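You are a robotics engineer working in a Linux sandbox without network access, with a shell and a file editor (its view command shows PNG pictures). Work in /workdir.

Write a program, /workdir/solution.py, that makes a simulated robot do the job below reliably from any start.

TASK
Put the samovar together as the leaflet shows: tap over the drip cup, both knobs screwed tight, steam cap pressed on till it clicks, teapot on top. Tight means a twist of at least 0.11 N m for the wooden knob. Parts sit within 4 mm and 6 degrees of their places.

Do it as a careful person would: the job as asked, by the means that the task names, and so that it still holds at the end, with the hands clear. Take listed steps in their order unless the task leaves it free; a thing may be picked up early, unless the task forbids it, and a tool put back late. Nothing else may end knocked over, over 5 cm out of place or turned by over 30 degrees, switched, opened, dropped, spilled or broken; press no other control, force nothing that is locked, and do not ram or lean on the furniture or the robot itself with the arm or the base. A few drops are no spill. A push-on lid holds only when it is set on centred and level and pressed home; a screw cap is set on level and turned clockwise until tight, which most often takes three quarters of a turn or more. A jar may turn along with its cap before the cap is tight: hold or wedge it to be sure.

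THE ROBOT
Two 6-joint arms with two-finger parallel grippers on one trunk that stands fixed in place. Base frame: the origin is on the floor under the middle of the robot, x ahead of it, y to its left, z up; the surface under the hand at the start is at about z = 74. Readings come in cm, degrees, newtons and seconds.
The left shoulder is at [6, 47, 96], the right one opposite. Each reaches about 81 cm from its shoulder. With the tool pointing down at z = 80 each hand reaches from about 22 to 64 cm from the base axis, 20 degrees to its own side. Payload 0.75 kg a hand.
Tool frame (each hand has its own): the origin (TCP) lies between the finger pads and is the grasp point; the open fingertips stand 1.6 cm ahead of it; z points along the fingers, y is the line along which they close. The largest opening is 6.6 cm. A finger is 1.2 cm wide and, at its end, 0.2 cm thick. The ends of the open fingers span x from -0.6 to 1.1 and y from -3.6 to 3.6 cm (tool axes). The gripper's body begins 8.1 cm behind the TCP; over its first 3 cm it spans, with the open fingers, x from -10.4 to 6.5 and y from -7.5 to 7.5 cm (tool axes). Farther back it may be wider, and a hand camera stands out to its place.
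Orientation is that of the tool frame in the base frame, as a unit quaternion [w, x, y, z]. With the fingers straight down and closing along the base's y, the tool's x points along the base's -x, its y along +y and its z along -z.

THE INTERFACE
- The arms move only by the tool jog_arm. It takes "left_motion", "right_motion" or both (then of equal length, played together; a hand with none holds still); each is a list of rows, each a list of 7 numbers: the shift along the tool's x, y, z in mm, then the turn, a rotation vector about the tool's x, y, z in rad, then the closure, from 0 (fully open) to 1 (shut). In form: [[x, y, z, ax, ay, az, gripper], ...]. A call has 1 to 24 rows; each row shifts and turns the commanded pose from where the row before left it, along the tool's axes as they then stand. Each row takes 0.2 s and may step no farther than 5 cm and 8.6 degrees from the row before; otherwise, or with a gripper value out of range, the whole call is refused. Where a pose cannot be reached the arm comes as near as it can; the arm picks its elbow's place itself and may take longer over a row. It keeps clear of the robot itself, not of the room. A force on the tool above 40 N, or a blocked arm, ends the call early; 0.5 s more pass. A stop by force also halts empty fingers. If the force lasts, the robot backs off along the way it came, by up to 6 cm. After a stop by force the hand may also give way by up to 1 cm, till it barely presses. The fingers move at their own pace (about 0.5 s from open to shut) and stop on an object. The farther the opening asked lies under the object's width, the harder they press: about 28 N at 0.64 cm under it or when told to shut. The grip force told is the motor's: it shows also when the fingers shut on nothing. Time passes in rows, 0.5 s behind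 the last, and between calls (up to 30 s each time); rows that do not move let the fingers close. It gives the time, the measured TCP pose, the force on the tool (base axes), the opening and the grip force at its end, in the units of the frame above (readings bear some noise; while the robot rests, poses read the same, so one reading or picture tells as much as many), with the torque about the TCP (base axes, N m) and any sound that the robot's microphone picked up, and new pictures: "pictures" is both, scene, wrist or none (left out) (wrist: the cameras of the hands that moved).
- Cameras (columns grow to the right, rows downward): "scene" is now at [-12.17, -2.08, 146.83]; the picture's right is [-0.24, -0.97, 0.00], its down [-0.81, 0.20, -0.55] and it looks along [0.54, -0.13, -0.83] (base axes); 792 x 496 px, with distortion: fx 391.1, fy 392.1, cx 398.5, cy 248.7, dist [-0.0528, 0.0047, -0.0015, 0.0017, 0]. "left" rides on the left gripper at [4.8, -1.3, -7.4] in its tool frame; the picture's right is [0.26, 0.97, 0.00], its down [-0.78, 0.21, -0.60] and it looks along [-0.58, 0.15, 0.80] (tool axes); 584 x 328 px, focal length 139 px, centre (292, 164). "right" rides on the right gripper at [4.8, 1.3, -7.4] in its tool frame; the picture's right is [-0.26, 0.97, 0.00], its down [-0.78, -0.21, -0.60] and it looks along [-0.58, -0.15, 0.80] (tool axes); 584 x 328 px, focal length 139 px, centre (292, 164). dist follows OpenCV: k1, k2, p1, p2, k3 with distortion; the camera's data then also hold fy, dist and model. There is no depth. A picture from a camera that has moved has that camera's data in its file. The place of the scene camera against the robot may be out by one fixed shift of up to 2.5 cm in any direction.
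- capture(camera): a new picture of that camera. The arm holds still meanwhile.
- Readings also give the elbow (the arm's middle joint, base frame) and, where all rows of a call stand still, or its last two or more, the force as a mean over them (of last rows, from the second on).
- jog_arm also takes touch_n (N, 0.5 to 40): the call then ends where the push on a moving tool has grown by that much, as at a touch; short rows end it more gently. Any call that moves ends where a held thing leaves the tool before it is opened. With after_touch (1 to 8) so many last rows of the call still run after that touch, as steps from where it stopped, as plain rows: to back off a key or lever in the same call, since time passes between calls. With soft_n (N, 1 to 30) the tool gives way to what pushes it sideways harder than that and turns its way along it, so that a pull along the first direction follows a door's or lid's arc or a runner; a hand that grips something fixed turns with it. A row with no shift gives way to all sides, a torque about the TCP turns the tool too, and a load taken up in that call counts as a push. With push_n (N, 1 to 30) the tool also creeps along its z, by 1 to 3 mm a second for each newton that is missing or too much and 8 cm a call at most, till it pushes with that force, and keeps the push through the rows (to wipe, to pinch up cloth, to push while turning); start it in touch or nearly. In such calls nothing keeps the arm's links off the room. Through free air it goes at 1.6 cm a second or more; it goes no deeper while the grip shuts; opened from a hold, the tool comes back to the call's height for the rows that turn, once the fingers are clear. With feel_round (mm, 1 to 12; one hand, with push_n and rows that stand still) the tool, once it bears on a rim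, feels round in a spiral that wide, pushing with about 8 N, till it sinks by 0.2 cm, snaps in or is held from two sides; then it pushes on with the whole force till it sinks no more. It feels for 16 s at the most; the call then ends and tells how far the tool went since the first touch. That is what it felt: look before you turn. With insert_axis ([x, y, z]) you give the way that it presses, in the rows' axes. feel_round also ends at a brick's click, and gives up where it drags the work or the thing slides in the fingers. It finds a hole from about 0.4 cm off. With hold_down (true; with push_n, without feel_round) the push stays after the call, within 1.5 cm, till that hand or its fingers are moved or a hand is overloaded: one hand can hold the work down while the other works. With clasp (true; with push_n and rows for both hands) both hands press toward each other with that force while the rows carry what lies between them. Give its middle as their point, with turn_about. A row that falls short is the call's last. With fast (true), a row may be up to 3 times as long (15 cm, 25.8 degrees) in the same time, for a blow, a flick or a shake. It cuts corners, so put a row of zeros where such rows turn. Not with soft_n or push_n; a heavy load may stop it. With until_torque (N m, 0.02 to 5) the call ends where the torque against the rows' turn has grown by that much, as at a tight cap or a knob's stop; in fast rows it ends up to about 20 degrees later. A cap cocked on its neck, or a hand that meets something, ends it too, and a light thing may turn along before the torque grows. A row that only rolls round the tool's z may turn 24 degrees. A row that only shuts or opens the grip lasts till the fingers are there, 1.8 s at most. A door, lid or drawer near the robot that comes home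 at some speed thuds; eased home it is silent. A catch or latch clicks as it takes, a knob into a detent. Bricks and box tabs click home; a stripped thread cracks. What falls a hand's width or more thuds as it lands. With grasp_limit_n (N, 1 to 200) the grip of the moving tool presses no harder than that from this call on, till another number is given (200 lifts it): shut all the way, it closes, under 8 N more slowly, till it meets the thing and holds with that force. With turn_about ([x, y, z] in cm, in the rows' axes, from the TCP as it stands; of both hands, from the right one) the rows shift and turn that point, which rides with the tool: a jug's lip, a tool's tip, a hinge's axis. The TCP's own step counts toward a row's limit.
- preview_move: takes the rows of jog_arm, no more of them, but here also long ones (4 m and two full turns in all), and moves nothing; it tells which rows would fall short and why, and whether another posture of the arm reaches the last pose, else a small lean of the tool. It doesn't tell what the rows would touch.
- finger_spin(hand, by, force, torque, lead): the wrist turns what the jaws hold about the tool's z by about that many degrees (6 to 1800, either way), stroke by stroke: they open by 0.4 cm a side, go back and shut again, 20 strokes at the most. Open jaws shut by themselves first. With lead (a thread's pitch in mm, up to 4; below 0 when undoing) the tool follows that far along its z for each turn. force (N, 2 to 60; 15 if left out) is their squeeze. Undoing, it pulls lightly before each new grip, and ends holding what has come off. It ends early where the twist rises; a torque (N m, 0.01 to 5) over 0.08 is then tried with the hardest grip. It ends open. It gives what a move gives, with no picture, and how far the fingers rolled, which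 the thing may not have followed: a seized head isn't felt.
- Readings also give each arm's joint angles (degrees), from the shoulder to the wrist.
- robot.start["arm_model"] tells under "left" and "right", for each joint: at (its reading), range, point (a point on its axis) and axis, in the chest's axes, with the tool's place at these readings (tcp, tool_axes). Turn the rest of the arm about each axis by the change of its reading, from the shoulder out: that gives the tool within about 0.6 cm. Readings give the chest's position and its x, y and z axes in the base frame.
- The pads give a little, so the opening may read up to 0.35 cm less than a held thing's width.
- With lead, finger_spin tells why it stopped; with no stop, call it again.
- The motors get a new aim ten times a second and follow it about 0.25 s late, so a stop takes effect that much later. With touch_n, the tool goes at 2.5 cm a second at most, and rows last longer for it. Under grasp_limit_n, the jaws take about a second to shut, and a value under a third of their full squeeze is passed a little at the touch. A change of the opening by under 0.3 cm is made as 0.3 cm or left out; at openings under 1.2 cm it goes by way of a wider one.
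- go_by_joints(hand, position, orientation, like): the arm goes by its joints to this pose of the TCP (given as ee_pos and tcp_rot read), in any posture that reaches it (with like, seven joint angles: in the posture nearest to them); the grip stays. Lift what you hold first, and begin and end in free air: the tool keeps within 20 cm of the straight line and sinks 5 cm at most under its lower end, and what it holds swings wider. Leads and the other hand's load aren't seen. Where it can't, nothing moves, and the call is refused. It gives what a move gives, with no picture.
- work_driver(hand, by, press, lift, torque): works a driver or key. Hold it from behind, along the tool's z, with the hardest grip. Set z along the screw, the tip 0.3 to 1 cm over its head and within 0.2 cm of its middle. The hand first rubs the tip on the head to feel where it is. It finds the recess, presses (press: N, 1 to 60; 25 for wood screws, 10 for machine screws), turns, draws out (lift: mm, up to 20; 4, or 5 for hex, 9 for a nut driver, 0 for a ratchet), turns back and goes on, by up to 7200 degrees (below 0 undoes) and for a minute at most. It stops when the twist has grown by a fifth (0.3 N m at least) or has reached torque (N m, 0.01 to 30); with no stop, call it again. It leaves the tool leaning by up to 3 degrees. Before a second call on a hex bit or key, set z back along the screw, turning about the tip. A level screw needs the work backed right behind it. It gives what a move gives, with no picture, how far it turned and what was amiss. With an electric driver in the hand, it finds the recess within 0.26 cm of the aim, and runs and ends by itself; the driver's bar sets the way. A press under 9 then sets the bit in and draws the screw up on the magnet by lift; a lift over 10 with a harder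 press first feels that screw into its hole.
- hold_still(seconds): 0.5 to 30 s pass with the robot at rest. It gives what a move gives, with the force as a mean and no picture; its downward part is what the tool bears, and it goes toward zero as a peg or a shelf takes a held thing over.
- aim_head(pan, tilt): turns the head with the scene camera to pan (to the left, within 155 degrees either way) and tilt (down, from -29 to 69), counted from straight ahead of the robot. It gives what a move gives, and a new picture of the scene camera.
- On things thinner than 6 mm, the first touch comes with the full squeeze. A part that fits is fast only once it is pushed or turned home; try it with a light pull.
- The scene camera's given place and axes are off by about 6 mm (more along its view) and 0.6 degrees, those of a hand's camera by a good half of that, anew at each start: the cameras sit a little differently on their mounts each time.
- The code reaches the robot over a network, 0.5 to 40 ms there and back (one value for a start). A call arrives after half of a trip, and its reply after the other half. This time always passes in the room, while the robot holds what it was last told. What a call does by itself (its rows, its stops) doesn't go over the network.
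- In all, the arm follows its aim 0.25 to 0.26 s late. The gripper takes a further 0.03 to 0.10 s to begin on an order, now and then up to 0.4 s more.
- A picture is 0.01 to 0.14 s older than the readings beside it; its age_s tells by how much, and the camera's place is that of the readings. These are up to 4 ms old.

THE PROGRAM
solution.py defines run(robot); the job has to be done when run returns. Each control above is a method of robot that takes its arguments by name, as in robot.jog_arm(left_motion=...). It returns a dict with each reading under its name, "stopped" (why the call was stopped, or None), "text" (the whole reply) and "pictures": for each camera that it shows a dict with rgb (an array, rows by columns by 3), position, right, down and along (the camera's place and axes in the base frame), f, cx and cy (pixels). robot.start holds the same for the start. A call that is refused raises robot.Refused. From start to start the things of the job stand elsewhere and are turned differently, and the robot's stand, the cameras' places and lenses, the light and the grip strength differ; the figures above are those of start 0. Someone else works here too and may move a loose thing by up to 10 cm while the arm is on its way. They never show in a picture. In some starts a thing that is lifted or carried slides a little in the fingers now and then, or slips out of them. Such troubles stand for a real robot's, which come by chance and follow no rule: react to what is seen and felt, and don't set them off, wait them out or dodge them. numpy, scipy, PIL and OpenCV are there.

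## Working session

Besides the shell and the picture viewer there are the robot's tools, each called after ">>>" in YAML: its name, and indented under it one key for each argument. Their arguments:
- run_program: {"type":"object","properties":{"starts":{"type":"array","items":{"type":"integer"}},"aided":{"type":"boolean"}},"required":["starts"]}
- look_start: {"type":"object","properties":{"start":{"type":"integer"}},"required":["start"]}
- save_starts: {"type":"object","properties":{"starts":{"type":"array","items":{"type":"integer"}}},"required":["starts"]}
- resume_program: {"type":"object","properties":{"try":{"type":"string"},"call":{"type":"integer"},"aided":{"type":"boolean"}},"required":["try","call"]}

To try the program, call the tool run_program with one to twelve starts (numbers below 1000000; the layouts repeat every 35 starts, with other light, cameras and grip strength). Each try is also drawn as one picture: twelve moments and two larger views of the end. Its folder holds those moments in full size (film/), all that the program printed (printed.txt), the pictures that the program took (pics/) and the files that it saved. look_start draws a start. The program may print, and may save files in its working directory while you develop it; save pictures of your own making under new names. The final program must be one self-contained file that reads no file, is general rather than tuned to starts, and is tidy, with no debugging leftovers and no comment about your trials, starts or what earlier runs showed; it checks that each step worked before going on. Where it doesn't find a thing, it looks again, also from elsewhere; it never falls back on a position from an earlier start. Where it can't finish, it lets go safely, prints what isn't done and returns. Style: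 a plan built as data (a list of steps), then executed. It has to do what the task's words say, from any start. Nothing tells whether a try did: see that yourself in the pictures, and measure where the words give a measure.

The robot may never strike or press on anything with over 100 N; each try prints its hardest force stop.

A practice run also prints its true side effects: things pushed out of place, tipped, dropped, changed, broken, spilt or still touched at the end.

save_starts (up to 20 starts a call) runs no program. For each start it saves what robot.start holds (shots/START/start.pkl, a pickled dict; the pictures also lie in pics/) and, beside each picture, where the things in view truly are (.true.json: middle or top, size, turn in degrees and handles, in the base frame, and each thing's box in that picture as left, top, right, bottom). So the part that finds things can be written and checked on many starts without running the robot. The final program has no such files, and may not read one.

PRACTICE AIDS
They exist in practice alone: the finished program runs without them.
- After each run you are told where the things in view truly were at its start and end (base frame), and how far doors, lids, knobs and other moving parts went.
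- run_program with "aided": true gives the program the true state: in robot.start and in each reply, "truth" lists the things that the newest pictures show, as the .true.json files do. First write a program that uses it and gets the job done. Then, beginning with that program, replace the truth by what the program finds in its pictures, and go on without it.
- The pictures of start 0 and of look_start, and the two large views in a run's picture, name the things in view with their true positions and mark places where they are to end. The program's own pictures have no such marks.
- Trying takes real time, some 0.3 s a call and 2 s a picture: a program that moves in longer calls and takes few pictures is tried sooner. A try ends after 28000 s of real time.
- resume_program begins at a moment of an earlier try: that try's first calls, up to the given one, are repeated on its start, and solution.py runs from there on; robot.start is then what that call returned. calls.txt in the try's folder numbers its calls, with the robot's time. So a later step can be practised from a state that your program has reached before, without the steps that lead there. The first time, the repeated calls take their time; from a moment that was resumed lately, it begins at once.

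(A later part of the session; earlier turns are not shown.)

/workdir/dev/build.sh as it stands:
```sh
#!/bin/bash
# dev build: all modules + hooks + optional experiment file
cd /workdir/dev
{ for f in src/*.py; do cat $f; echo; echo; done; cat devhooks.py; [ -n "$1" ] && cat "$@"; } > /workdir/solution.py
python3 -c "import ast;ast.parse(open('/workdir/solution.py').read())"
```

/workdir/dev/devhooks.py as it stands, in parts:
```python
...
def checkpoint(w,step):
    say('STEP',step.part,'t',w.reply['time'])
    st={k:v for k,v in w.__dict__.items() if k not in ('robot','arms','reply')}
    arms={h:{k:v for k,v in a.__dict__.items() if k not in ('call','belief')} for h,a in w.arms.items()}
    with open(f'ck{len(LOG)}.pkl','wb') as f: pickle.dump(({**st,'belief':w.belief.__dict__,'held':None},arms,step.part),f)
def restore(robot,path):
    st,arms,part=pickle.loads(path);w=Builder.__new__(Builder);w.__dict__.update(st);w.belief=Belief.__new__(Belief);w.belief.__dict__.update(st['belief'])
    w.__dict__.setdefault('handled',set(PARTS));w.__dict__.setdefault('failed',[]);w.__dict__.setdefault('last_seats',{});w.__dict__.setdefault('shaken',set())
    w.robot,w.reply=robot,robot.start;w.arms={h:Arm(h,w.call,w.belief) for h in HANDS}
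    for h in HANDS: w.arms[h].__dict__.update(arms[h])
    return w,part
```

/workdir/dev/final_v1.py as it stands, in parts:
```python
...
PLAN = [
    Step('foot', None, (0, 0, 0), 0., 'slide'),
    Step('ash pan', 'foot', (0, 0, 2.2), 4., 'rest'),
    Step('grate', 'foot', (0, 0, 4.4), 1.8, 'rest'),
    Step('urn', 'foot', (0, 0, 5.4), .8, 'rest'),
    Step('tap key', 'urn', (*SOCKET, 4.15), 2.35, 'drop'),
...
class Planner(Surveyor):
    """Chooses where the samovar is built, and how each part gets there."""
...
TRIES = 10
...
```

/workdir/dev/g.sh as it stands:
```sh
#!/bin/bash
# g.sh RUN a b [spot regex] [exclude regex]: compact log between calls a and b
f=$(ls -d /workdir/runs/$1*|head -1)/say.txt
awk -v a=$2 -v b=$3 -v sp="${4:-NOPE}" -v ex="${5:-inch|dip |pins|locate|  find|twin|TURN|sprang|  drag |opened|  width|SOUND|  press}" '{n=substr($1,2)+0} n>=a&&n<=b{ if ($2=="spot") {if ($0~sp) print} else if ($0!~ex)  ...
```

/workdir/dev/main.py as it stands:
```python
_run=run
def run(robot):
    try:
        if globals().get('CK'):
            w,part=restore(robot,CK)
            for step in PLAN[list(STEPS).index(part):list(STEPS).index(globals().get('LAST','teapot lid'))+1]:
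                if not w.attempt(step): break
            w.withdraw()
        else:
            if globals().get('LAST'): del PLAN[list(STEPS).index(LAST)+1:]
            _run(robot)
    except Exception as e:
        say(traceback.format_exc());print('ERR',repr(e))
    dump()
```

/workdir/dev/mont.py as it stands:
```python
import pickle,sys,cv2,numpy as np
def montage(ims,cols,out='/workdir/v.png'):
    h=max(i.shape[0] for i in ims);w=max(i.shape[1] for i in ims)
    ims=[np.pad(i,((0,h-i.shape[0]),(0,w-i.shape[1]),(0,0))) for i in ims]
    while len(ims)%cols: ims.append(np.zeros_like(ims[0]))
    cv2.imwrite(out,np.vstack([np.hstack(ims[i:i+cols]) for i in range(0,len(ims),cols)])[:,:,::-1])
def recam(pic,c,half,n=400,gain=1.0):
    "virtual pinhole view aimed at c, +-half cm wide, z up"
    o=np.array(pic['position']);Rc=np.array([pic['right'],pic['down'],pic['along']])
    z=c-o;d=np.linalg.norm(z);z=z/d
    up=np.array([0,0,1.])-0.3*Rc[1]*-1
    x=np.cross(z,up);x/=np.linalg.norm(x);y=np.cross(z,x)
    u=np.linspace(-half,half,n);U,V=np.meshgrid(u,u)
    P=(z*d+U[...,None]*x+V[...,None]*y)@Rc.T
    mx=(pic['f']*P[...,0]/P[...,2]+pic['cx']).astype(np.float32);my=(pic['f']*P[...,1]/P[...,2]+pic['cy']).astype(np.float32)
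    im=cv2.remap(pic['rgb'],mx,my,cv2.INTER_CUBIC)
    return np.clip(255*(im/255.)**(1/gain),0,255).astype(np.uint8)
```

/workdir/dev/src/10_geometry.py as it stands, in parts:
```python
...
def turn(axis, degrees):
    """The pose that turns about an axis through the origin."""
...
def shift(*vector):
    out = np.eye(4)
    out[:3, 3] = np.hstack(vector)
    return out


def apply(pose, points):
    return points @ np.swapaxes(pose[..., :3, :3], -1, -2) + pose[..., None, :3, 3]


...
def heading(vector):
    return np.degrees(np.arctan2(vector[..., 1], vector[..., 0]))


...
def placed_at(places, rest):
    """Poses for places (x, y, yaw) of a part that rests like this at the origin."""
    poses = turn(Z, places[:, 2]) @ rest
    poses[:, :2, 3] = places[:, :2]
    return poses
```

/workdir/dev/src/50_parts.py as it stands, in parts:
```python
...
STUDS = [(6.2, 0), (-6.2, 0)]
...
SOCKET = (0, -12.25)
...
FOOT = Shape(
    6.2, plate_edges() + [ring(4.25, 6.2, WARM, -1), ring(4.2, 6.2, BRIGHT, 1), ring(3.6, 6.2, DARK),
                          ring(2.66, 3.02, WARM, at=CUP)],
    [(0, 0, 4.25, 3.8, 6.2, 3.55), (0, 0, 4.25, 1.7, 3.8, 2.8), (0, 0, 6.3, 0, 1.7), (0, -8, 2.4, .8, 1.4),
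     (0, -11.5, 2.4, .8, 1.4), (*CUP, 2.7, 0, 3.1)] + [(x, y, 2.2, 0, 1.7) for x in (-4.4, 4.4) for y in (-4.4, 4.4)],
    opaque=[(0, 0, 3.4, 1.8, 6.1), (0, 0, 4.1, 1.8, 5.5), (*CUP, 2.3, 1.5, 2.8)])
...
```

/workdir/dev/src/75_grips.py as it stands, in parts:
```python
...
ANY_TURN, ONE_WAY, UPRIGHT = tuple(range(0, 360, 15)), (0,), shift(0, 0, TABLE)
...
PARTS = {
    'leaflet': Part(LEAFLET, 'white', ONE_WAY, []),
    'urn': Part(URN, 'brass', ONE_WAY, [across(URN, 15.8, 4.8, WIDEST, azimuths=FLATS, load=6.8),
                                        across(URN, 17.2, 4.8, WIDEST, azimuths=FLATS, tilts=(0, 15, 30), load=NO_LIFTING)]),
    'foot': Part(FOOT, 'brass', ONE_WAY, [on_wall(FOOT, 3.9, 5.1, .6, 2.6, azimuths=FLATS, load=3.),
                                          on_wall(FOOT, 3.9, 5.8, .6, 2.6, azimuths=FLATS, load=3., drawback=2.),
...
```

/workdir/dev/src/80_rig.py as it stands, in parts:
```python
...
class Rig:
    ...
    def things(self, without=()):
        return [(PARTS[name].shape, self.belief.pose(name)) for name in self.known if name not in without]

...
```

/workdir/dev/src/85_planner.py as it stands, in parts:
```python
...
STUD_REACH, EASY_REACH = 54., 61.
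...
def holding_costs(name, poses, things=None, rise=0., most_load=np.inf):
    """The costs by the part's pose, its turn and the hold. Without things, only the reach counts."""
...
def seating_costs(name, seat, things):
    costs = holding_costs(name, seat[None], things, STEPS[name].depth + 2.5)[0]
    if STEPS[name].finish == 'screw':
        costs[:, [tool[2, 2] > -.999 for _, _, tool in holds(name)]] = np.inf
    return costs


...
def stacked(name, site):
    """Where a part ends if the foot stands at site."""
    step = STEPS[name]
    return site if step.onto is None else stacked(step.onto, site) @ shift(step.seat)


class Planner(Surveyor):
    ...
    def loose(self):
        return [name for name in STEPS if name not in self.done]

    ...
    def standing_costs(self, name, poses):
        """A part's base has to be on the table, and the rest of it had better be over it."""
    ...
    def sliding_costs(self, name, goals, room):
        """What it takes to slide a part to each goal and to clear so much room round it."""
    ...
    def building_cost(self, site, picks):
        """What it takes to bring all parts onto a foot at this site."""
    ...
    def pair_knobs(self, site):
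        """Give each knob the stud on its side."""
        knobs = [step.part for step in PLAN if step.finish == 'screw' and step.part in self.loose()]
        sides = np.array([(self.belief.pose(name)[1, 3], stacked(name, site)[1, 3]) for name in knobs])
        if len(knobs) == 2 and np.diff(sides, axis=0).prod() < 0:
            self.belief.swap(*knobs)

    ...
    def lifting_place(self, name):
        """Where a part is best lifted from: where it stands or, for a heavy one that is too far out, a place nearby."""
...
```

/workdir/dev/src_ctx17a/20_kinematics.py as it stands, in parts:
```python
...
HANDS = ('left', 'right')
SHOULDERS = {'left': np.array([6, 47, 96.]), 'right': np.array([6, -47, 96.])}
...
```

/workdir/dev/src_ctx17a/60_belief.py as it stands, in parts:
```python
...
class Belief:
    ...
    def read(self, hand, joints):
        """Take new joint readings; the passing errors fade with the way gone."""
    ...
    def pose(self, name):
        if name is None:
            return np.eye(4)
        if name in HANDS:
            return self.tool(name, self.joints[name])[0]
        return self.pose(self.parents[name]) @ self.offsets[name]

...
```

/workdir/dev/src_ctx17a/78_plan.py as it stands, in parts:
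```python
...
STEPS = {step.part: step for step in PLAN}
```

>>> run_program:
  starts: [257,258,259,260,261,262,263,264,265,266]

```text
start 257: the program ran to its end; ended at 1413 s after 932 calls; force stops 0; side effects: none; picture: runs/058_start257/film.png
truly, at the start (base frame, cm): samovar foot middle [45.8, 1.9, 77.1], turned -92.0 degrees; ash pan middle [34.9, -13.5, 75.0], turned 84.0 degrees; iron grate middle [34.4, -28.1, 75.4], turned -99.0 degrees; samovar urn middle [62.9, 28.2, 82.9], turned 143.0 degrees; ring lid middle [50.4, -16.1, 75.7], turned -99.0 degrees; samovar crown middle [53.1, -37.7, 76.2], turned -84.0 degrees; small teapot middle [31.9, -45.6, 77.9], turned -49.0 degrees; small teapot lid middle [25.6, -30.7, 75.6], turned -103.0 degrees; tap key middle [23.8, 40.9, 77.1], turned -166.0 degrees; wooden knob middle [27.4, 11.5, 75.2], turned -160.0 degrees; wooden knob middle [41.5, 35.3, 75.2], turned 56.0 degrees; steam cap middle [32.6, 12.2, 75.0], turned -70.0 degrees; key block middle [30.0, 36.0, 75.1], turned -90.0 degrees; leaflet middle [78.0, -18.5, 87.3], turned -97.0 degrees
truly, at the end (base frame, cm): samovar foot middle [31.9, 5.5, 77.1], turned -106.0 degrees; samovar urn middle [34.0, 4.8, 88.3], turned -106.0 degrees; ring lid middle [37.8, 3.9, 93.5], turned -106.0 degrees; samovar crown middle [37.6, 3.8, 97.4], turned 35.0 degrees; small teapot middle [37.6, 3.8, 102.3], turned -106.0 degrees; small teapot lid middle [37.7, 3.8, 107.2], turned 60.0 degrees; tap key middle [25.9, 7.1, 86.7], turned -105.0 degrees; wooden knob middle [36.1, -2.1, 94.6], turned -8.0 degrees; wooden knob middle [39.5, 9.8, 94.6], turned 51.0 degrees; steam cap middle [32.2, 5.4, 93.9], turned 142.0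 degrees; key block middle [30.0, 36.0, 75.1], turned -90.0 degrees
The samovar is put together.

start 258: the program ran to its end; ended at 1536 s after 997 calls; force stops 0; side effects: none; picture: runs/058_start258/film.png
truly, at the start (base frame, cm): samovar foot middle [53.1, 1.0, 77.1], turned -90.0 degrees; ash pan middle [36.6, -17.9, 75.0], turned -28.0 degrees; iron grate middle [45.3, -18.9, 75.4], turned -88.0 degrees; samovar urn middle [68.6, 28.2, 82.9], turned 158.0 degrees; ring lid middle [61.9, -17.9, 75.7], turned -43.0 degrees; samovar crown middle [65.0, -46.8, 76.2], turned 157.0 degrees; small teapot middle [49.8, -40.3, 77.9], turned -76.0 degrees; small teapot lid middle [38.2, -29.7, 75.6], turned -97.0 degrees; tap key middle [49.0, 43.9, 77.1], turned 40.0 degrees; wooden knob middle [43.3, 13.8, 75.2], turned -56.0 degrees; wooden knob middle [36.4, 6.6, 75.2], turned -133.0 degrees; steam cap middle [33.1, -10.2, 75.0], turned -51.0 degrees; key block middle [40.0, 36.0, 75.1], turned -90.0 degrees
truly, at the end (base frame, cm): samovar foot middle [33.0, 4.6, 77.1], turned -109.0 degrees; samovar urn middle [35.0, 4.0, 88.3], turned -109.0 degrees; ring lid middle [38.3, 2.8, 93.5], turned -108.0 degrees; samovar crown middle [38.4, 2.8, 97.4], turned -119.0 degrees; small teapot middle [38.5, 2.7, 102.3], turned -109.0 degrees; small teapot lid middle [38.4, 2.7, 107.2], turned 47.0 degrees; tap key middle [27.0, 6.7, 86.7], turned -110.0 degrees; wooden knob middle [40.3, 8.7, 94.6], turned -27.0 degrees; wooden knob middle [36.4, -3.0, 94.6], turned -32.0 degrees; steam cap middle [32.8, 4.7, 93.9], turned -119.0 degrees; key block middle [40.0, 36.0, 75.1], turned -90.0 degrees
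foot: the right arm was stopped: stopped in row 19 (right hand): the held thing left the tool; the commanded pose is now the measured one
The samovar is put together.

start 259: the program ran to its end; ended at 1384 s after 927 calls; force stops 0; side effects: none; picture: runs/058_start259/film.png
truly, at the start (base frame, cm): samovar foot middle [38.1, 11.0, 77.1], turned -90.0 degrees; ash pan middle [29.9, -2.9, 75.0], turned -68.0 degrees; iron grate middle [31.7, -13.6, 75.4], turned 68.0 degrees; samovar urn middle [61.2, 35.9, 82.9], turned 148.0 degrees; ring lid middle [48.6, -7.8, 75.7], turned -83.0 degrees; samovar crown middle [48.0, -25.4, 76.2], turned 157.0 degrees; small teapot middle [28.5, -36.4, 77.9], turned -48.0 degrees; small teapot lid middle [20.8, -3.9, 75.6], turned 18.0 degrees; tap key middle [35.1, 52.1, 77.1], turned -88.0 degrees; wooden knob middle [56.3, 12.0, 75.2], turned 180.0 degrees; wooden knob middle [31.3, 31.5, 75.2], turned -166.0 degrees; steam cap middle [32.8, 21.0, 75.0], turned -91.0 degrees; key block middle [25.0, 46.0, 75.1], turned -90.0 degrees
truly, at the end (base frame, cm): samovar foot middle [32.1, 10.0, 77.1], turned -135.0 degrees; samovar urn middle [33.7, 8.5, 88.3], turned -135.0 degrees; ring lid middle [36.4, 5.9, 93.5], turned -134.0 degrees; samovar crown middle [36.3, 5.9, 97.4], turned -82.0 degrees; small teapot middle [36.5, 5.8, 102.3], turned -135.0 degrees; small teapot lid middle [36.6, 5.8, 107.2], turned 47.0 degrees; tap key middle [27.8, 14.5, 86.7], turned -135.0 degrees; wooden knob middle [40.7, 10.4, 94.6], turned 33.0 degrees; wooden knob middle [32.1, 1.5, 94.6], turned 134.0 degrees; steam cap middle [32.2, 10.0, 93.9], turned 1.0 degrees; key block middle [25.0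, 46.0, 75.1], turned -90.0 degrees
The samovar is put together.

start 260: the program ran to its end; ended at 4739 s after 2338 calls; force stops 0; side effects: none; picture: runs/058_start260/film.png
truly, at the start (base frame, cm): samovar foot middle [57.4, -6.5, 77.1], turned 96.0 degrees; ash pan middle [33.2, -36.0, 75.0], turned -160.0 degrees; iron grate middle [34.9, -25.1, 75.4], turned 172.0 degrees; samovar urn middle [45.3, 15.5, 82.9], turned -90.0 degrees; ring lid middle [50.0, -29.0, 75.7], turned -90.0 degrees; samovar crown middle [52.8, -56.3, 76.2], turned 34.0 degrees; small teapot middle [37.0, -45.5, 77.9], turned 0.0 degrees; small teapot lid middle [39.4, -57.6, 75.6], turned 171.0 degrees; tap key middle [36.0, 35.9, 77.1], turned 127.0 degrees; wooden knob middle [34.7, -14.1, 75.2], turned 162.0 degrees; wooden knob middle [29.3, 8.7, 75.2], turned 24.0 degrees; steam cap middle [39.3, -7.9, 75.0], turned -31.0 degrees; key block middle [30.0, 26.0, 75.1], turned -90.0 degrees; leaflet middle [75.8, -43.5, 87.3], turned -74.0 degrees
truly, at the end (base frame, cm): samovar foot middle [34.5, 2.2, 77.1], turned 95.0 degrees; samovar urn middle [32.3, 2.2, 88.3], turned 95.0 degrees; ring lid middle [28.5, 1.9, 93.5], turned 96.0 degrees; samovar crown middle [28.6, 1.7, 97.4], turned 19.0 degrees; small teapot middle [28.7, 1.8, 102.3], turned 96.0 degrees; small teapot lid middle [28.7, 1.8, 107.2], turned -2.0 degrees; tap key middle [40.7, 3.0, 86.7], turned -85.0 degrees; wooden knob middle [29.1, -4.2, 94.6], turned -110.0 degrees; wooden knob middle [27.9, 8.1, 94.6], turned -94.0 degrees; steam cap middle [34.2, 2.5, 93.9], turned -142.0 degrees; key block middle [30.0, 26.0, 75.1], turned -90.0 degrees
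foot: the steam cap has moved
foot: the foot does not follow
foot: the foot does not follow
foot: the foot does not follow
foot: the foot does not follow
foot: the foot does not follow
The samovar is put together.

start 261: the program ran to its end; ended at 1390 s after 909 calls; force stops 0; side effects: none; picture: runs/058_start261/film.png
truly, at the start (base frame, cm): samovar foot middle [44.7, 4.9, 77.1], turned -91.0 degrees; ash pan middle [29.8, -11.9, 75.0], turned 64.0 degrees; iron grate middle [33.0, -23.6, 75.4], turned -79.0 degrees; samovar urn middle [54.6, 34.2, 82.9], turned -122.0 degrees; ring lid middle [51.1, -11.7, 75.7], turned -96.0 degrees; samovar crown middle [58.1, -36.7, 76.2], turned 130.0 degrees; small teapot middle [37.4, -41.2, 77.9], turned -22.0 degrees; small teapot lid middle [45.4, -26.5, 75.6], turned -139.0 degrees; tap key middle [31.8, 18.4, 77.1], turned 83.0 degrees; wooden knob middle [27.0, 12.8, 75.2], turned 16.0 degrees; wooden knob middle [25.3, -3.3, 75.2], turned -80.0 degrees; steam cap middle [38.3, -11.0, 75.0], turned -104.0 degrees; key block middle [30.0, 41.0, 75.1], turned -90.0 degrees
truly, at the end (base frame, cm): samovar foot middle [30.6, 4.2, 77.1], turned -91.0 degrees; samovar urn middle [32.8, 4.1, 88.3], turned -91.0 degrees; ring lid middle [36.6, 4.0, 93.5], turned -90.0 degrees; samovar crown middle [36.5, 4.0, 97.4], turned 114.0 degrees; small teapot middle [36.6, 4.0, 102.3], turned -90.0 degrees; small teapot lid middle [36.5, 4.1, 107.2], turned 146.0 degrees; tap key middle [24.2, 4.3, 86.7], turned 89.0 degrees; wooden knob middle [36.7, 10.2, 94.6], turned -114.0 degrees; wooden knob middle [36.6, -2.2, 94.6], turned 79.0 degrees; steam cap middle [30.8, 4.0, 93.9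], turned 137.0 degrees; key block middle [30.0, 41.0, 75.1], turned -90.0 degrees
The samovar is put together.

start 262: the program ran to its end; ended at 1378 s after 934 calls; force stops 0; side effects: none; picture: runs/058_start262/film.png
truly, at the start (base frame, cm): samovar foot middle [48.9, 4.4, 77.1], turned -82.0 degrees; ash pan middle [40.9, -8.9, 75.0], turned -88.0 degrees; iron grate middle [32.6, -17.2, 75.4], turned 85.0 degrees; samovar urn middle [55.2, 35.1, 82.9], turned 87.0 degrees; ring lid middle [56.2, -17.5, 75.7], turned 118.0 degrees; samovar crown middle [53.5, -43.1, 76.2], turned -68.0 degrees; small teapot middle [37.5, -47.6, 77.9], turned -104.0 degrees; small teapot lid middle [36.8, -27.7, 75.6], turned 87.0 degrees; tap key middle [39.7, 33.3, 77.1], turned 73.0 degrees; wooden knob middle [31.7, 8.7, 75.2], turned -126.0 degrees; wooden knob middle [29.2, -9.4, 75.2], turned -120.0 degrees; steam cap middle [51.0, -32.5, 75.0], turned 111.0 degrees; key block middle [35.0, 36.0, 75.1], turned -90.0 degrees
truly, at the end (base frame, cm): samovar foot middle [30.2, 0.5, 77.1], turned -82.0 degrees; samovar urn middle [32.3, 0.9, 88.3], turned -84.0 degrees; ring lid middle [35.8, 1.3, 93.5], turned -85.0 degrees; samovar crown middle [35.9, 1.2, 97.4], turned -73.0 degrees; small teapot middle [36.0, 1.2, 102.3], turned -83.0 degrees; small teapot lid middle [36.1, 1.3, 107.2], turned 5.0 degrees; tap key middle [23.9, 0.0, 86.7], turned 97.0 degrees; wooden knob middle [35.2, 7.4, 94.6], turned 116.0 degrees; wooden knob middle [36.4, -4.9, 94.6], turned -64.0 degrees; steam cap middle [30.0, 0.7, 93.9], turned 162.0 degrees; key block middle [35.0, 36.0, 75.1], turned -90.0 degrees
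foot: not in sight: ash pan
The samovar is put together.

start 263: the program ran to its end; ended at 1416 s after 904 calls; force stops 0; side effects: none; picture: runs/058_start263/film.png
truly, at the start (base frame, cm): samovar foot middle [43.6, -3.2, 77.1], turned -86.0 degrees; ash pan middle [37.1, -16.1, 75.0], turned -86.0 degrees; iron grate middle [33.7, -25.3, 75.4], turned -96.0 degrees; samovar urn middle [58.6, 23.1, 82.9], turned -76.0 degrees; ring lid middle [52.9, -23.7, 75.7], turned 58.0 degrees; samovar crown middle [57.1, -49.2, 76.2], turned 19.0 degrees; small teapot middle [36.5, -45.6, 77.9], turned -137.0 degrees; small teapot lid middle [24.7, -26.3, 75.6], turned 157.0 degrees; tap key middle [21.6, 12.3, 77.1], turned -61.0 degrees; wooden knob middle [38.7, 33.4, 75.2], turned 100.0 degrees; wooden knob middle [27.3, -14.7, 75.2], turned 94.0 degrees; steam cap middle [31.6, -32.9, 75.0], turned -116.0 degrees; key block middle [30.0, 31.0, 75.1], turned -90.0 degrees
truly, at the end (base frame, cm): samovar foot middle [31.7, -0.1, 77.1], turned -85.0 degrees; samovar urn middle [33.8, 0.0, 88.3], turned -85.0 degrees; ring lid middle [37.4, 0.3, 93.5], turned -85.0 degrees; samovar crown middle [37.5, 0.3, 97.4], turned 73.0 degrees; small teapot middle [37.4, 0.2, 102.3], turned -85.0 degrees; small teapot lid middle [37.3, 0.2, 107.2], turned 72.0 degrees; tap key middle [25.3, -0.7, 86.7], turned -86.0 degrees; wooden knob middle [36.9, 6.5, 94.6], turned 3.0 degrees; wooden knob middle [37.9, -5.9, 94.6], turned -125.0 degrees; steam cap middle [31.6, -0.2, 93.9], turned 53.0 degrees; key block middle [30.0, 31.0, 75.1], turned -90.0 degrees
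foot: the second knob does not show where it was
The samovar is put together.

start 264: the program ran to its end; ended at 1523 s after 981 calls; force stops 0; side effects: none; picture: runs/058_start264/film.png
truly, at the start (base frame, cm): samovar foot middle [53.3, 12.2, 77.1], turned -85.0 degrees; ash pan middle [35.5, 3.3, 75.0], turned -70.0 degrees; iron grate middle [39.7, -7.3, 75.4], turned -92.0 degrees; samovar urn middle [57.6, 38.2, 82.9], turned 158.0 degrees; ring lid middle [57.5, -9.1, 75.7], turned -180.0 degrees; samovar crown middle [61.5, -27.6, 76.2], turned 67.0 degrees; small teapot middle [44.5, -28.2, 77.9], turned -46.0 degrees; small teapot lid middle [30.3, -26.4, 75.6], turned -104.0 degrees; tap key middle [35.1, 30.1, 77.1], turned 48.0 degrees; wooden knob middle [32.1, -15.4, 75.2], turned 168.0 degrees; wooden knob middle [38.3, 37.3, 75.2], turned -75.0 degrees; steam cap middle [45.2, -14.9, 75.0], turned -36.0 degrees; key block middle [35.0, 46.0, 75.1], turned -90.0 degrees
truly, at the end (base frame, cm): samovar foot middle [29.0, 10.1, 77.1], turned -130.0 degrees; samovar urn middle [30.7, 8.9, 88.3], turned -131.0 degrees; ring lid middle [33.4, 6.5, 93.5], turned -131.0 degrees; samovar crown middle [33.5, 6.4, 97.4], turned 132.0 degrees; small teapot middle [33.4, 6.4, 102.3], turned -131.0 degrees; small teapot lid middle [33.5, 6.4, 107.2], turned 65.0 degrees; tap key middle [24.3, 14.4, 86.7], turned 49.0 degrees; wooden knob middle [29.3, 1.8, 94.6], turned -18.0 degrees; wooden knob middle [37.4, 11.2, 94.6], turned 86.0 degrees; steam cap middle [28.9, 10.3, 93.9], turned 13.0 degrees; key block middle [35.0, 46.0, 75.1], turned -90.0 degrees
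foot: the left arm was stopped: stopped in row 9 (left hand): the held thing left the tool; the commanded pose is now the measured one
grate: the right arm was stopped: stopped in row 5 (right hand): the held thing left the tool; the commanded pose is now the measured one
steam cap: the steam cap does not click
The samovar is put together.

start 265: the program ran to its end; ended at 1572 s after 996 calls; force stops 0; side effects: none; picture: runs/058_start265/film.png
truly, at the start (base frame, cm): samovar foot middle [54.3, -2.2, 77.1], turned -93.0 degrees; ash pan middle [35.9, -23.6, 75.0], turned -116.0 degrees; iron grate middle [45.4, -22.6, 75.4], turned -76.0 degrees; samovar urn middle [65.9, 24.4, 82.9], turned -180.0 degrees; ring lid middle [59.7, -21.7, 75.7], turned -93.0 degrees; samovar crown middle [58.5, -48.7, 76.2], turned 92.0 degrees; small teapot middle [45.8, -42.1, 77.9], turned 105.0 degrees; small teapot lid middle [36.0, -9.0, 75.6], turned -177.0 degrees; tap key middle [54.4, 44.3, 77.1], turned -131.0 degrees; wooden knob middle [41.1, -15.2, 75.2], turned -10.0 degrees; wooden knob middle [35.7, 13.8, 75.2], turned 40.0 degrees; steam cap middle [41.6, 12.5, 75.0], turned -104.0 degrees; key block middle [40.0, 36.0, 75.1], turned -90.0 degrees
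truly, at the end (base frame, cm): samovar foot middle [32.9, 4.4, 77.1], turned -104.0 degrees; samovar urn middle [35.1, 4.1, 88.3], turned -108.0 degrees; ring lid middle [38.7, 3.0, 93.5], turned -108.0 degrees; samovar crown middle [38.6, 2.9, 97.4], turned 85.0 degrees; small teapot middle [38.7, 3.1, 102.3], turned -107.0 degrees; small teapot lid middle [38.8, 3.2, 107.2], turned 3.0 degrees; tap key middle [27.0, 6.7, 86.7], turned -107.0 degrees; wooden knob middle [36.8, -2.9, 94.6], turned 2.0 degrees; wooden knob middle [40.7, 8.9, 94.6], turned 154.0 degrees; steam cap middle [33.2, 4.8, 93.9], turned 163.0 degrees; key block middle [40.0, 36.0, 75.1], turned -90.0 degrees
The samovar is put together.

start 266: the program ran to its end; ended at 1312 s after 849 calls; force stops 0; side effects: none; picture: runs/058_start266/film.png
truly, at the start (base frame, cm): samovar foot middle [43.0, 12.7, 77.1], turned -98.0 degrees; ash pan middle [63.5, 15.7, 75.0], turned 35.0 degrees; iron grate middle [34.5, -8.6, 75.4], turned 110.0 degrees; samovar urn middle [54.1, 38.2, 82.9], turned 3.0 degrees; ring lid middle [51.6, -7.1, 75.7], turned -95.0 degrees; samovar crown middle [57.4, -33.1, 76.2], turned -118.0 degrees; small teapot middle [38.2, -33.0, 77.9], turned -172.0 degrees; small teapot lid middle [34.5, -22.1, 75.6], turned -91.0 degrees; tap key middle [30.4, 36.4, 77.1], turned 35.0 degrees; wooden knob middle [36.3, 29.6, 75.2], turned -80.0 degrees; wooden knob middle [25.1, 11.3, 75.2], turned -34.0 degrees; steam cap middle [24.6, -12.3, 75.0], turned -161.0 degrees; key block middle [30.0, 46.0, 75.1], turned -90.0 degrees
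truly, at the end (base frame, cm): samovar foot middle [30.0, 8.8, 77.1], turned -129.0 degrees; samovar urn middle [31.8, 7.6, 88.3], turned -131.0 degrees; ring lid middle [34.6, 5.0, 93.5], turned -131.0 degrees; samovar crown middle [34.6, 5.2, 97.4], turned -149.0 degrees; small teapot middle [34.7, 5.1, 102.3], turned -130.0 degrees; small teapot lid middle [34.8, 5.2, 107.2], turned -175.0 degrees; tap key middle [25.3, 13.2, 86.7], turned 50.0 degrees; wooden knob middle [38.6, 9.7, 94.6], turned 64.0 degrees; wooden knob middle [30.5, 0.4, 94.6], turned 24.0 degrees; steam cap middle [30.2, 8.8, 93.9], turned 84.0 degrees; key block middle [30.0, 46.0, 75.1], turned -90.0 degrees
The samovar is put together.
```

```bash
cd /workdir/dev; cat > ends.py <<'E'
# ends.py FILE: lines "start  foot x y yaw | urn | lid | crown x y | teapot x y yaw | teapot lid x y | key x y yaw | knob x y | knob x y | cap x y"
import sys,numpy as np
def R(a): a=np.radians(a);return np.array([[np.cos(a),-np.sin(a)],[np.sin(a),np.cos(a)]])
w=lambda d,p=360:(d+p/2)%p-p/2
n=np.linalg.norm
for l in open(sys.argv[1]):
    s,r=l.split(':');f,u,li,c,t,tl,k,k1,k2,cap=[np.array(x.split(),float) for x in r.split('|')]
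    F=f[:2]+R(f[2])@[0,5.9];U=u[:2]+R(u[2])@[0,3.72];L=li[:2]
    kn=max(min(n(x-L-R(li[2])@[sg*6.2,0]) for sg in (1,-1)) for x in (k1,k2))
    print(s,f'urn {n(U-F):.2f} {w(u[2]-f[2]):.0f} | lid {n(L-U):.2f} {w(li[2]-u[2]):.0f} | key {n(k[:2]-U-R(u[2])@[0,-12.25]):.2f} {w(k[2]-u[2],180):.0f} | knobs {kn:.2f} cap {n(cap-L-R(li[2])@[0,-5.8]):.2f} | crown {n(c-L):.2f} | pot {n(t[:2]-c):.2f} {w(t[2]-u[2]):.0f} | potlid {n(tl-t[:2]):.2f}')
E
cat > e058.txt <<'E'
257: 31.9 5.5 -106|34 4.8 -106|37.8 3.9 -106|37.6 3.8|37.6 3.8 -106|37.7 3.8|25.9 7.1 -105|36.1 -2.1|39.5 9.8|32.2 5.4
258: 33 4.6 -109|35 4 -109|38.3 2.8 -108|38.4 2.8|38.5 2.7 -109|38.4 2.7|27 6.7 -110|40.3 8.7|36.4 -3|32.8 4.7
259: 32.1 10 -135|33.7 8.5 -135|36.4 5.9 -134|36.3 5.9|36.5 5.8 -135|36.6 5.8|27.8 14.5 -135|40.7 10.4|32.1 1.5|32.2 10
260: 34.5 2.2 95|32.3 2.2 95|28.5 1.9 96|28.6 1.7|28.7 1.8 96|28.7 1.8|40.7 3 -85|29.1 -4.2|27.9 8.1|34.2 2.5
261: 30.6 4.2 -91|32.8 4.1 -91|36.6 4 -90|36.5 4|36.6 4 -90|36.5 4.1|24.2 4.3 89|36.7 10.2|36.6 -2.2|30.8 4
262: 30.2 .5 -82|32.3 .9 -84|35.8 1.3 -85|35.9 1.2|36 1.2 -83|36.1 1.3|23.9 0 97|35.2 7.4|36.4 -4.9|30 .7
263: 31.7 -.1 -85|33.8 0 -85|37.4 .3 -85|37.5 .3|37.4 .2 -85|37.3 .2|25.3 -.7 -86|36.9 6.5|37.9 -5.9|31.6 -.2
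264: 29 10.1 -130|30.7 8.9 -131|33.4 6.5 -131|33.5 6.4|33.4 6.4 -131|33.5 6.4|24.3 14.4 49|29.3 1.8|37.4 11.2|28.9 10.3
265: 32.9 4.4 -104|35.1 4.1 -108|38.7 3 -108|38.6 2.9|38.7 3.1 -107|38.8 3.2|27 6.7 -107|36.8 -2.9|40.7 8.9|33.2 4.8
266: 30 8.8 -129|31.8 7.6 -131|34.6 5 -131|34.6 5.2|34.7 5.1 -130|34.8 5.2|25.3 13.2 50|38.6 9.7|30.5 .4|30.2 8.8
E
python3 ends.py e058.txt; ls ../runs/058_start260 ../runs/058_start260/film; ls ../runs/058_start260/pics | wc -l; head -5 ../runs/058_start260/calls.txt | cut -c1-300
```

```text
257 urn 0.10 0 | lid 0.26 0 | key 0.11 1 | knobs 0.06 cap 0.10 | crown 0.22 | pot 0.00 0 | potlid 0.10
258 urn 0.13 0 | lid 0.22 1 | key 0.10 -1 | knobs 0.10 cap 0.11 | crown 0.10 | pot 0.14 0 | potlid 0.10
259 urn 0.07 0 | lid 0.08 1 | key 0.14 0 | knobs 0.06 cap 0.08 | crown 0.10 | pot 0.22 0 | potlid 0.10
260 urn 0.19 0 | lid 0.10 1 | key 0.11 0 | knobs 0.08 cap 0.07 | crown 0.22 | pot 0.14 1 | potlid 0.00
261 urn 0.07 0 | lid 0.09 1 | key 0.09 0 | knobs 0.10 cap 0.00 | crown 0.10 | pot 0.10 1 | potlid 0.14
262 urn 0.05 -2 | lid 0.20 -1 | key 0.08 1 | knobs 0.10 cap 0.10 | crown 0.14 | pot 0.10 1 | potlid 0.14
263 urn 0.12 0 | lid 0.11 0 | key 0.04 -1 | knobs 0.05 cap 0.02 | crown 0.10 | pot 0.14 0 | potlid 0.10
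264 urn 0.15 -1 | lid 0.11 0 | key 0.10 0 | knobs 0.07 cap 0.12 | crown 0.14 | pot 0.10 0 | potlid 0.10
265 urn 0.03 -4 | lid 0.08 0 | key 0.04 1 | knobs 0.08 cap 0.02 | crown 0.14 | pot 0.22 1 | potlid 0.14
266 urn 0.08 -2 | lid 0.16 0 | key 0.06 1 | knobs 0.09 cap 0.02 | crown 0.20 | pot 0.14 1 | potlid 0.14
../runs/058_start260:
calls.txt
film
film.png
pics
printed.txt
solution.py

../runs/058_start260/film:
00_0s.png
01_110s.png
02_231s.png
03_574s.png
04_885s.png
05_1358s.png
06_1853s.png
07_2578s.png
08_3010s.png
09_3698s.png
10_4238s.png
11_4739s.png
778
1 2.0 s go_by_joints
2 3.5 s go_by_joints
3 4.6 s aim_head
4 4.7 s capture
5 15.0 s jog_arm
```

View /workdir/runs/058_start260/film.png

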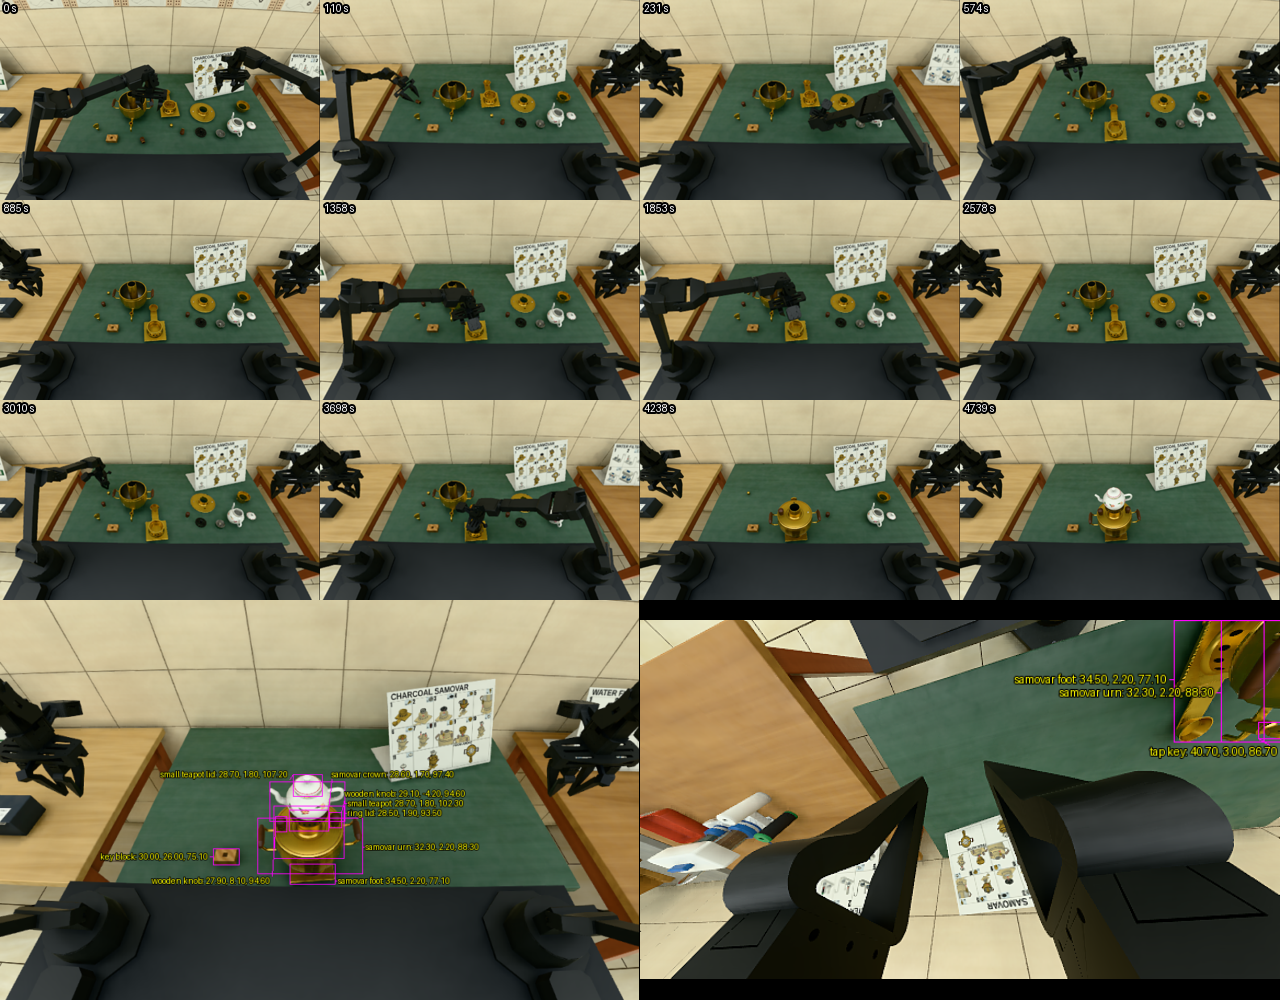

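```bash
cd /workdir/dev
cat > last.py <<'E'
LAST='foot';TRIES=3
_bc=Planner.choose_site
def _cs(self):
    checkpoint(self,PLAN[0]);return _bc(self)
Planner.choose_site=_cs
E
./build.sh main.py last.py
```

```text
(no output)
```

>>> run_program:
  starts: [260]
  aided: true

```text
start 260: the program ran to its end; ended at 551 s after 278 calls; force stops 0; side effects: none; picture: runs/059_start260/film.png
truly, at the start (base frame, cm): samovar foot middle [57.4, -6.5, 77.1], turned 96.0 degrees; ash pan middle [33.2, -36.0, 75.0], turned -160.0 degrees; iron grate middle [34.9, -25.1, 75.4], turned 172.0 degrees; samovar urn middle [45.3, 15.5, 82.9], turned -90.0 degrees; ring lid middle [50.0, -29.0, 75.7], turned -90.0 degrees; samovar crown middle [52.8, -56.3, 76.2], turned 34.0 degrees; small teapot middle [37.0, -45.5, 77.9], turned 0.0 degrees; small teapot lid middle [39.4, -57.6, 75.6], turned 171.0 degrees; tap key middle [36.0, 35.9, 77.1], turned 127.0 degrees; wooden knob middle [34.7, -14.1, 75.2], turned 162.0 degrees; wooden knob middle [29.3, 8.7, 75.2], turned 24.0 degrees; steam cap middle [39.3, -7.9, 75.0], turned -31.0 degrees; key block middle [30.0, 26.0, 75.1], turned -90.0 degrees; leaflet middle [75.8, -43.5, 87.3], turned -74.0 degrees
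truly, at the end (base frame, cm): samovar foot middle [34.3, 2.6, 77.1], turned 95.0 degrees; ash pan middle [33.2, -36.0, 75.0], turned -160.0 degrees; iron grate middle [34.9, -25.1, 75.4], turned 172.0 degrees; samovar urn middle [45.3, 15.5, 82.9], turned -90.0 degrees; ring lid middle [50.0, -29.0, 75.7], turned -90.0 degrees; samovar crown middle [52.8, -56.3, 76.2], turned 34.0 degrees; small teapot middle [37.0, -45.5, 77.9], turned 0.0 degrees; small teapot lid middle [39.4, -57.6, 75.6], turned 171.0 degrees; tap key middle [36.0, 35.9, 77.1], turned 127.0 degrees; wooden knob middle [39.7, -17.3, 75.8], turned 127.0 degrees; wooden knob middle [47.0, 36.1, 75.8], turned 82.0 degrees; steam cap middle [54.6, -45.3, 75.0], turned 179.0 degrees; key block middle [30.0, 26.0, 75.1], turned -90.0 degrees
Not done: ash pan, grate, urn, tap key, ring lid, first knob, second knob, steam cap, crown, teapot, teapot lid
```

```bash
cd /workdir/dev; python3 final.py >/dev/null; ./g.sh 059 0 999 | grep -E "STEP|SLIDE|LEG|dragged|TROUBLE"; cat > sq.py <<'E'
exec(open('lib.py').read())
import re,time
class R: start={'left_width':6.6,'right_width':6.6}
f=max(glob.glob('/workdir/runs/059_start260/ck*.pkl'),key=lambda f:int(re.findall(r'ck(\d+)',f)[0]))
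w,part=restore(R,open(f,'rb').read());w.done=[];P=w.belief.pose('foot');print(P[:3,3],heading(P[:3,0]));print(w.table.round())
picks = {name: holding_costs(name, w.lifting_place(name)[None], w.things(STEPS))[0].min(0) for name in STEPS}
shoulders = np.array([SHOULDERS[hand][:2] for hand in HANDS])
for d in [(0,0,0),(-1,0,0),(-.5,0,0),(.5,0,0),(1,0,0),(0,1,0),(0,-1,0),(0,-2,0),(0,0,3),(0,0,-3),(0,0,-6)]:
    S=shift(d[0],d[1],0)@P@turn(Z,d[2])
    reaches = norm(apply(S, np.c_[STUDS + [SOCKET], [0] * 3])[..., None, :2] - shoulders, axis=-1).min(-1)
    print(d,'stand',w.standing_costs('foot',S[None]),'reach',reaches,np.exp((reaches - STUD_REACH - [0, 0, 4]) / .7),'build',round(w.building_cost(S,picks),1))
E
python3 sq.py
```

```text
[0] STEP foot t 0.0
[17] STEP foot t 41.5
[17] LEG first knob left cost 12.0 False [28. 8. 75.] -> [49. 39. 75.] yaw -116 lean 92 tilt 2
[45] LEG first knob left cost 6.8 False [49. 38. 75.] -> [47. 36. 74.] yaw -113 lean 0 tilt 55
[75] LEG second knob right cost 13.1 False [37. -15. 75.] -> [29. -12. 75.] yaw -116 lean 92 tilt 2
[106] LEG second knob right cost 7.7 False [28. -12. 75.] -> [40. -18. 74.] yaw -37 lean 0 tilt 55
[132] LEG steam cap right cost 7.0 False [40. -8. 74.] -> [55. -45. 74.] yaw -151 lean 0 tilt 0
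[174] SLIDE foot right cost 0.2 True [51.91 -6.93 73.98] yaw 96 -> [29. 2. 73.98] yaw 96 tilt 10
[204] dragged [-0.24 -0.06 0. -0.05 0.18 -0.44] T c [34.3, 2.5, 77.1] tilt 0 yaw 95.0 be [0.34 -0.05 -0.01]
[204] STEP foot t 362.1
[218] SLIDE foot left cost 0.1 True [28.76 1.94 73.98] yaw 96 -> [29. 2. 73.98] yaw 96 tilt 1
[238] dragged [-0.28 0.01 -0. -0.03 0.04 -0.09] T c [34.3, 2.5, 77.1] tilt 0 yaw 95.0 be [0.3 0.03 -0.02]
[238] STEP foot t 441.1
[254] SLIDE foot left cost 0.1 True [28.72 2.02 73.98] yaw 96 -> [29. 2. 73.98] yaw 96 tilt 1
[274] dragged [-0.3 0.16 -0. -0.02 0.04 -0.4] T c [34.3, 2.6, 77.1] tilt 0 yaw 95.0 be [0.27 0.08 -0.02]
[274] STEP foot t 531.5
[28.7   2.16 73.98] 95.25193416205393
[[ 91.  -9.]
 [ 90.  52.]
 [ 88.  53.]
 [ 87.  54.]
 [ 29.  55.]
 [ 25.  55.]
 [ 24.  55.]
 [ 24.  55.]
 [ 23.  55.]
 [ 23.  54.]
 [ 21.  33.]
 [ 21.  26.]
 [ 21.  22.]
 [ 21.  20.]
 [ 21. -24.]
 [ 22. -63.]
 [ 22. -72.]
 [ 28. -72.]
 [ 34. -72.]
 [ 45. -72.]
 [ 74. -71.]
 [ 78. -71.]
 [ 80. -70.]
 [ 90. -25.]]
(0, 0, 0) stand [inf] reach [44.55 48.88 55.93] [0.   0.   0.05] build 16.5
(-1, 0, 0) stand [inf] reach [44.06 48.41 55.31] [0.   0.   0.02] build 15.3
(-0.5, 0, 0) stand [inf] reach [44.3  48.64 55.62] [0.   0.   0.03] build 15.9
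(0.5, 0, 0) stand [0.] reach [44.8  49.12 56.25] [0.   0.   0.08] build 23.7
(1, 0, 0) stand [0.] reach [45.05 49.36 56.56] [0.   0.   0.13] build 23.9
(0, 1, 0) stand [inf] reach [43.68 49.76 55.15] [0.   0.   0.02] build 15.6
(0, -1, 0) stand [inf] reach [45.42 48.   56.72] [0.   0.   0.16] build 23.2
(0, -2, 0) stand [inf] reach [46.29 47.13 57.51] [0.  0.  0.5] build 22.9
(0, 0, 3) stand [inf] reach [44.42 49.07 55.39] [0.   0.   0.02] build 16.0
(0, 0, -3) stand [0.] reach [44.69 48.71 56.46] [0.   0.   0.11] build 23.5
(0, 0, -6) stand [0.] reach [44.85 48.55 56.97] [0.   0.   0.23] build 23.4
```

```bash
cd /workdir/dev; cat > sq2.py <<'E'
exec(open('lib.py').read())
class R: start={'left_width':6.6,'right_width':6.6}
for n in (204,238):
  w,part=restore(R,open(f'/workdir/runs/059_start260/ck{n}.pkl','rb').read());w.done=[];P=w.belief.pose('foot');print(P[:3,3],heading(P[:3,0]))
  w.pair_knobs(P)
  picks = {name: holding_costs(name, w.lifting_place(name)[None], w.things(STEPS))[0].min(0) for name in STEPS}
  for S in (P,placed_at(np.array([[29,2,heading(P[:3,0])]]),UPRIGHT)[0]):
    things=w.things(STEPS)+[(FOOT,S)];o=[]
    for name in w.loose()[1:]:
        puts=seating_costs(name,stacked(name,S),things).min(0);things=things+[(PARTS[name].shape,stacked(name,S))]
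        o.append(f'{name} {puts.reshape(2,-1).min(1)}')
    print('  slide',w.sliding_costs('foot',S[None],13),'build',round(w.building_cost(S,picks),1),*o)
    print('  ',[(o,round(norm(S[:2,3]-p[:2,3])-13-s.radius,1).item()) for o,(s,p) in zip(w.known,w.things())])
E
python3 sq2.py
```

```text
[28.76  1.94 73.99] 95.74077578649381
  slide [0.] build 23.5 ash pan [1.21 1.28] grate [0.41 0.46] urn [0.32 0.74] tap key [1.86 2.32] ring lid [0.81 0.87] first knob [0.26  inf] second knob [ inf 0.28] steam cap [1.62 1.93] crown [0.27 0.29] teapot [0.18 0.27] teapot lid [0.67 0.82]
   [('leaflet', 29.9), ('urn', -3.9), ('foot', -30.8), ('ring lid', 16.5), ('teapot', 27.1), ('crown', 45.6), ('key block', 7.3), ('grate', 11.4), ('teapot lid', 44.6), ('ash pan', 22.5), ('tap key', 20.3), ('first knob', 24.7), ('second knob', 8.0), ('steam cap', 40.0)]
  slide [0.] build 16.5 ash pan [1.21 1.28] grate [0.41 0.46] urn [0.32 0.77] tap key [1.86 2.34] ring lid [0.8  0.88] first knob [0.26  inf] second knob [ inf 0.28] steam cap [1.61 1.96] crown [0.27 0.29] teapot [0.18 0.28] teapot lid [0.66 0.82]
   [('leaflet', 29.7), ('urn', -4.2), ('foot', -30.6), ('ring lid', 16.4), ('teapot', 27.2), ('crown', 45.6), ('key block', 7.2), ('grate', 11.4), ('teapot lid', 44.6), ('ash pan', 22.5), ('tap key', 20.2), ('first knob', 24.5), ('second knob', 7.9), ('steam cap', 39.9)]
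[28.72  2.01 73.98] 95.65143971638226
  slide [0.] build 23.5 ash pan [1.21 1.28] grate [0.41 0.46] urn [0.32 0.76] tap key [1.86 2.33] ring lid [0.81 0.88] first knob [0.26  inf] second knob [ inf 0.28] steam cap [1.62 1.95] crown [0.27 0.29] teapot [0.18 0.28] teapot lid [0.66 0.82]
   [('leaflet', 29.9), ('urn', -3.9), ('foot', -30.8), ('ring lid', 16.6), ('teapot', 27.2), ('crown', 45.7), ('key block', 7.3), ('grate', 11.5), ('teapot lid', 44.6), ('ash pan', 22.5), ('tap key', 20.2), ('first knob', 24.7), ('second knob', 8.1), ('steam cap', 40.1)]
  slide [0.] build 16.5 ash pan [1.21 1.28] grate [0.41 0.46] urn [0.32 0.77] tap key [1.86 2.33] ring lid [0.8  0.88] first knob [0.26  inf] second knob [ inf 0.28] steam cap [1.61 1.95] crown [0.27 0.29] teapot [0.18 0.28] teapot lid [0.66 0.82]
   [('leaflet', 29.7), ('urn', -4.1), ('foot', -30.6), ('ring lid', 16.4), ('teapot', 27.2), ('crown', 45.6), ('key block', 7.3), ('grate', 11.4), ('teapot lid', 44.6), ('ash pan', 22.5), ('tap key', 20.2), ('first knob', 24.6), ('second knob', 7.9), ('steam cap', 40.0)]
```

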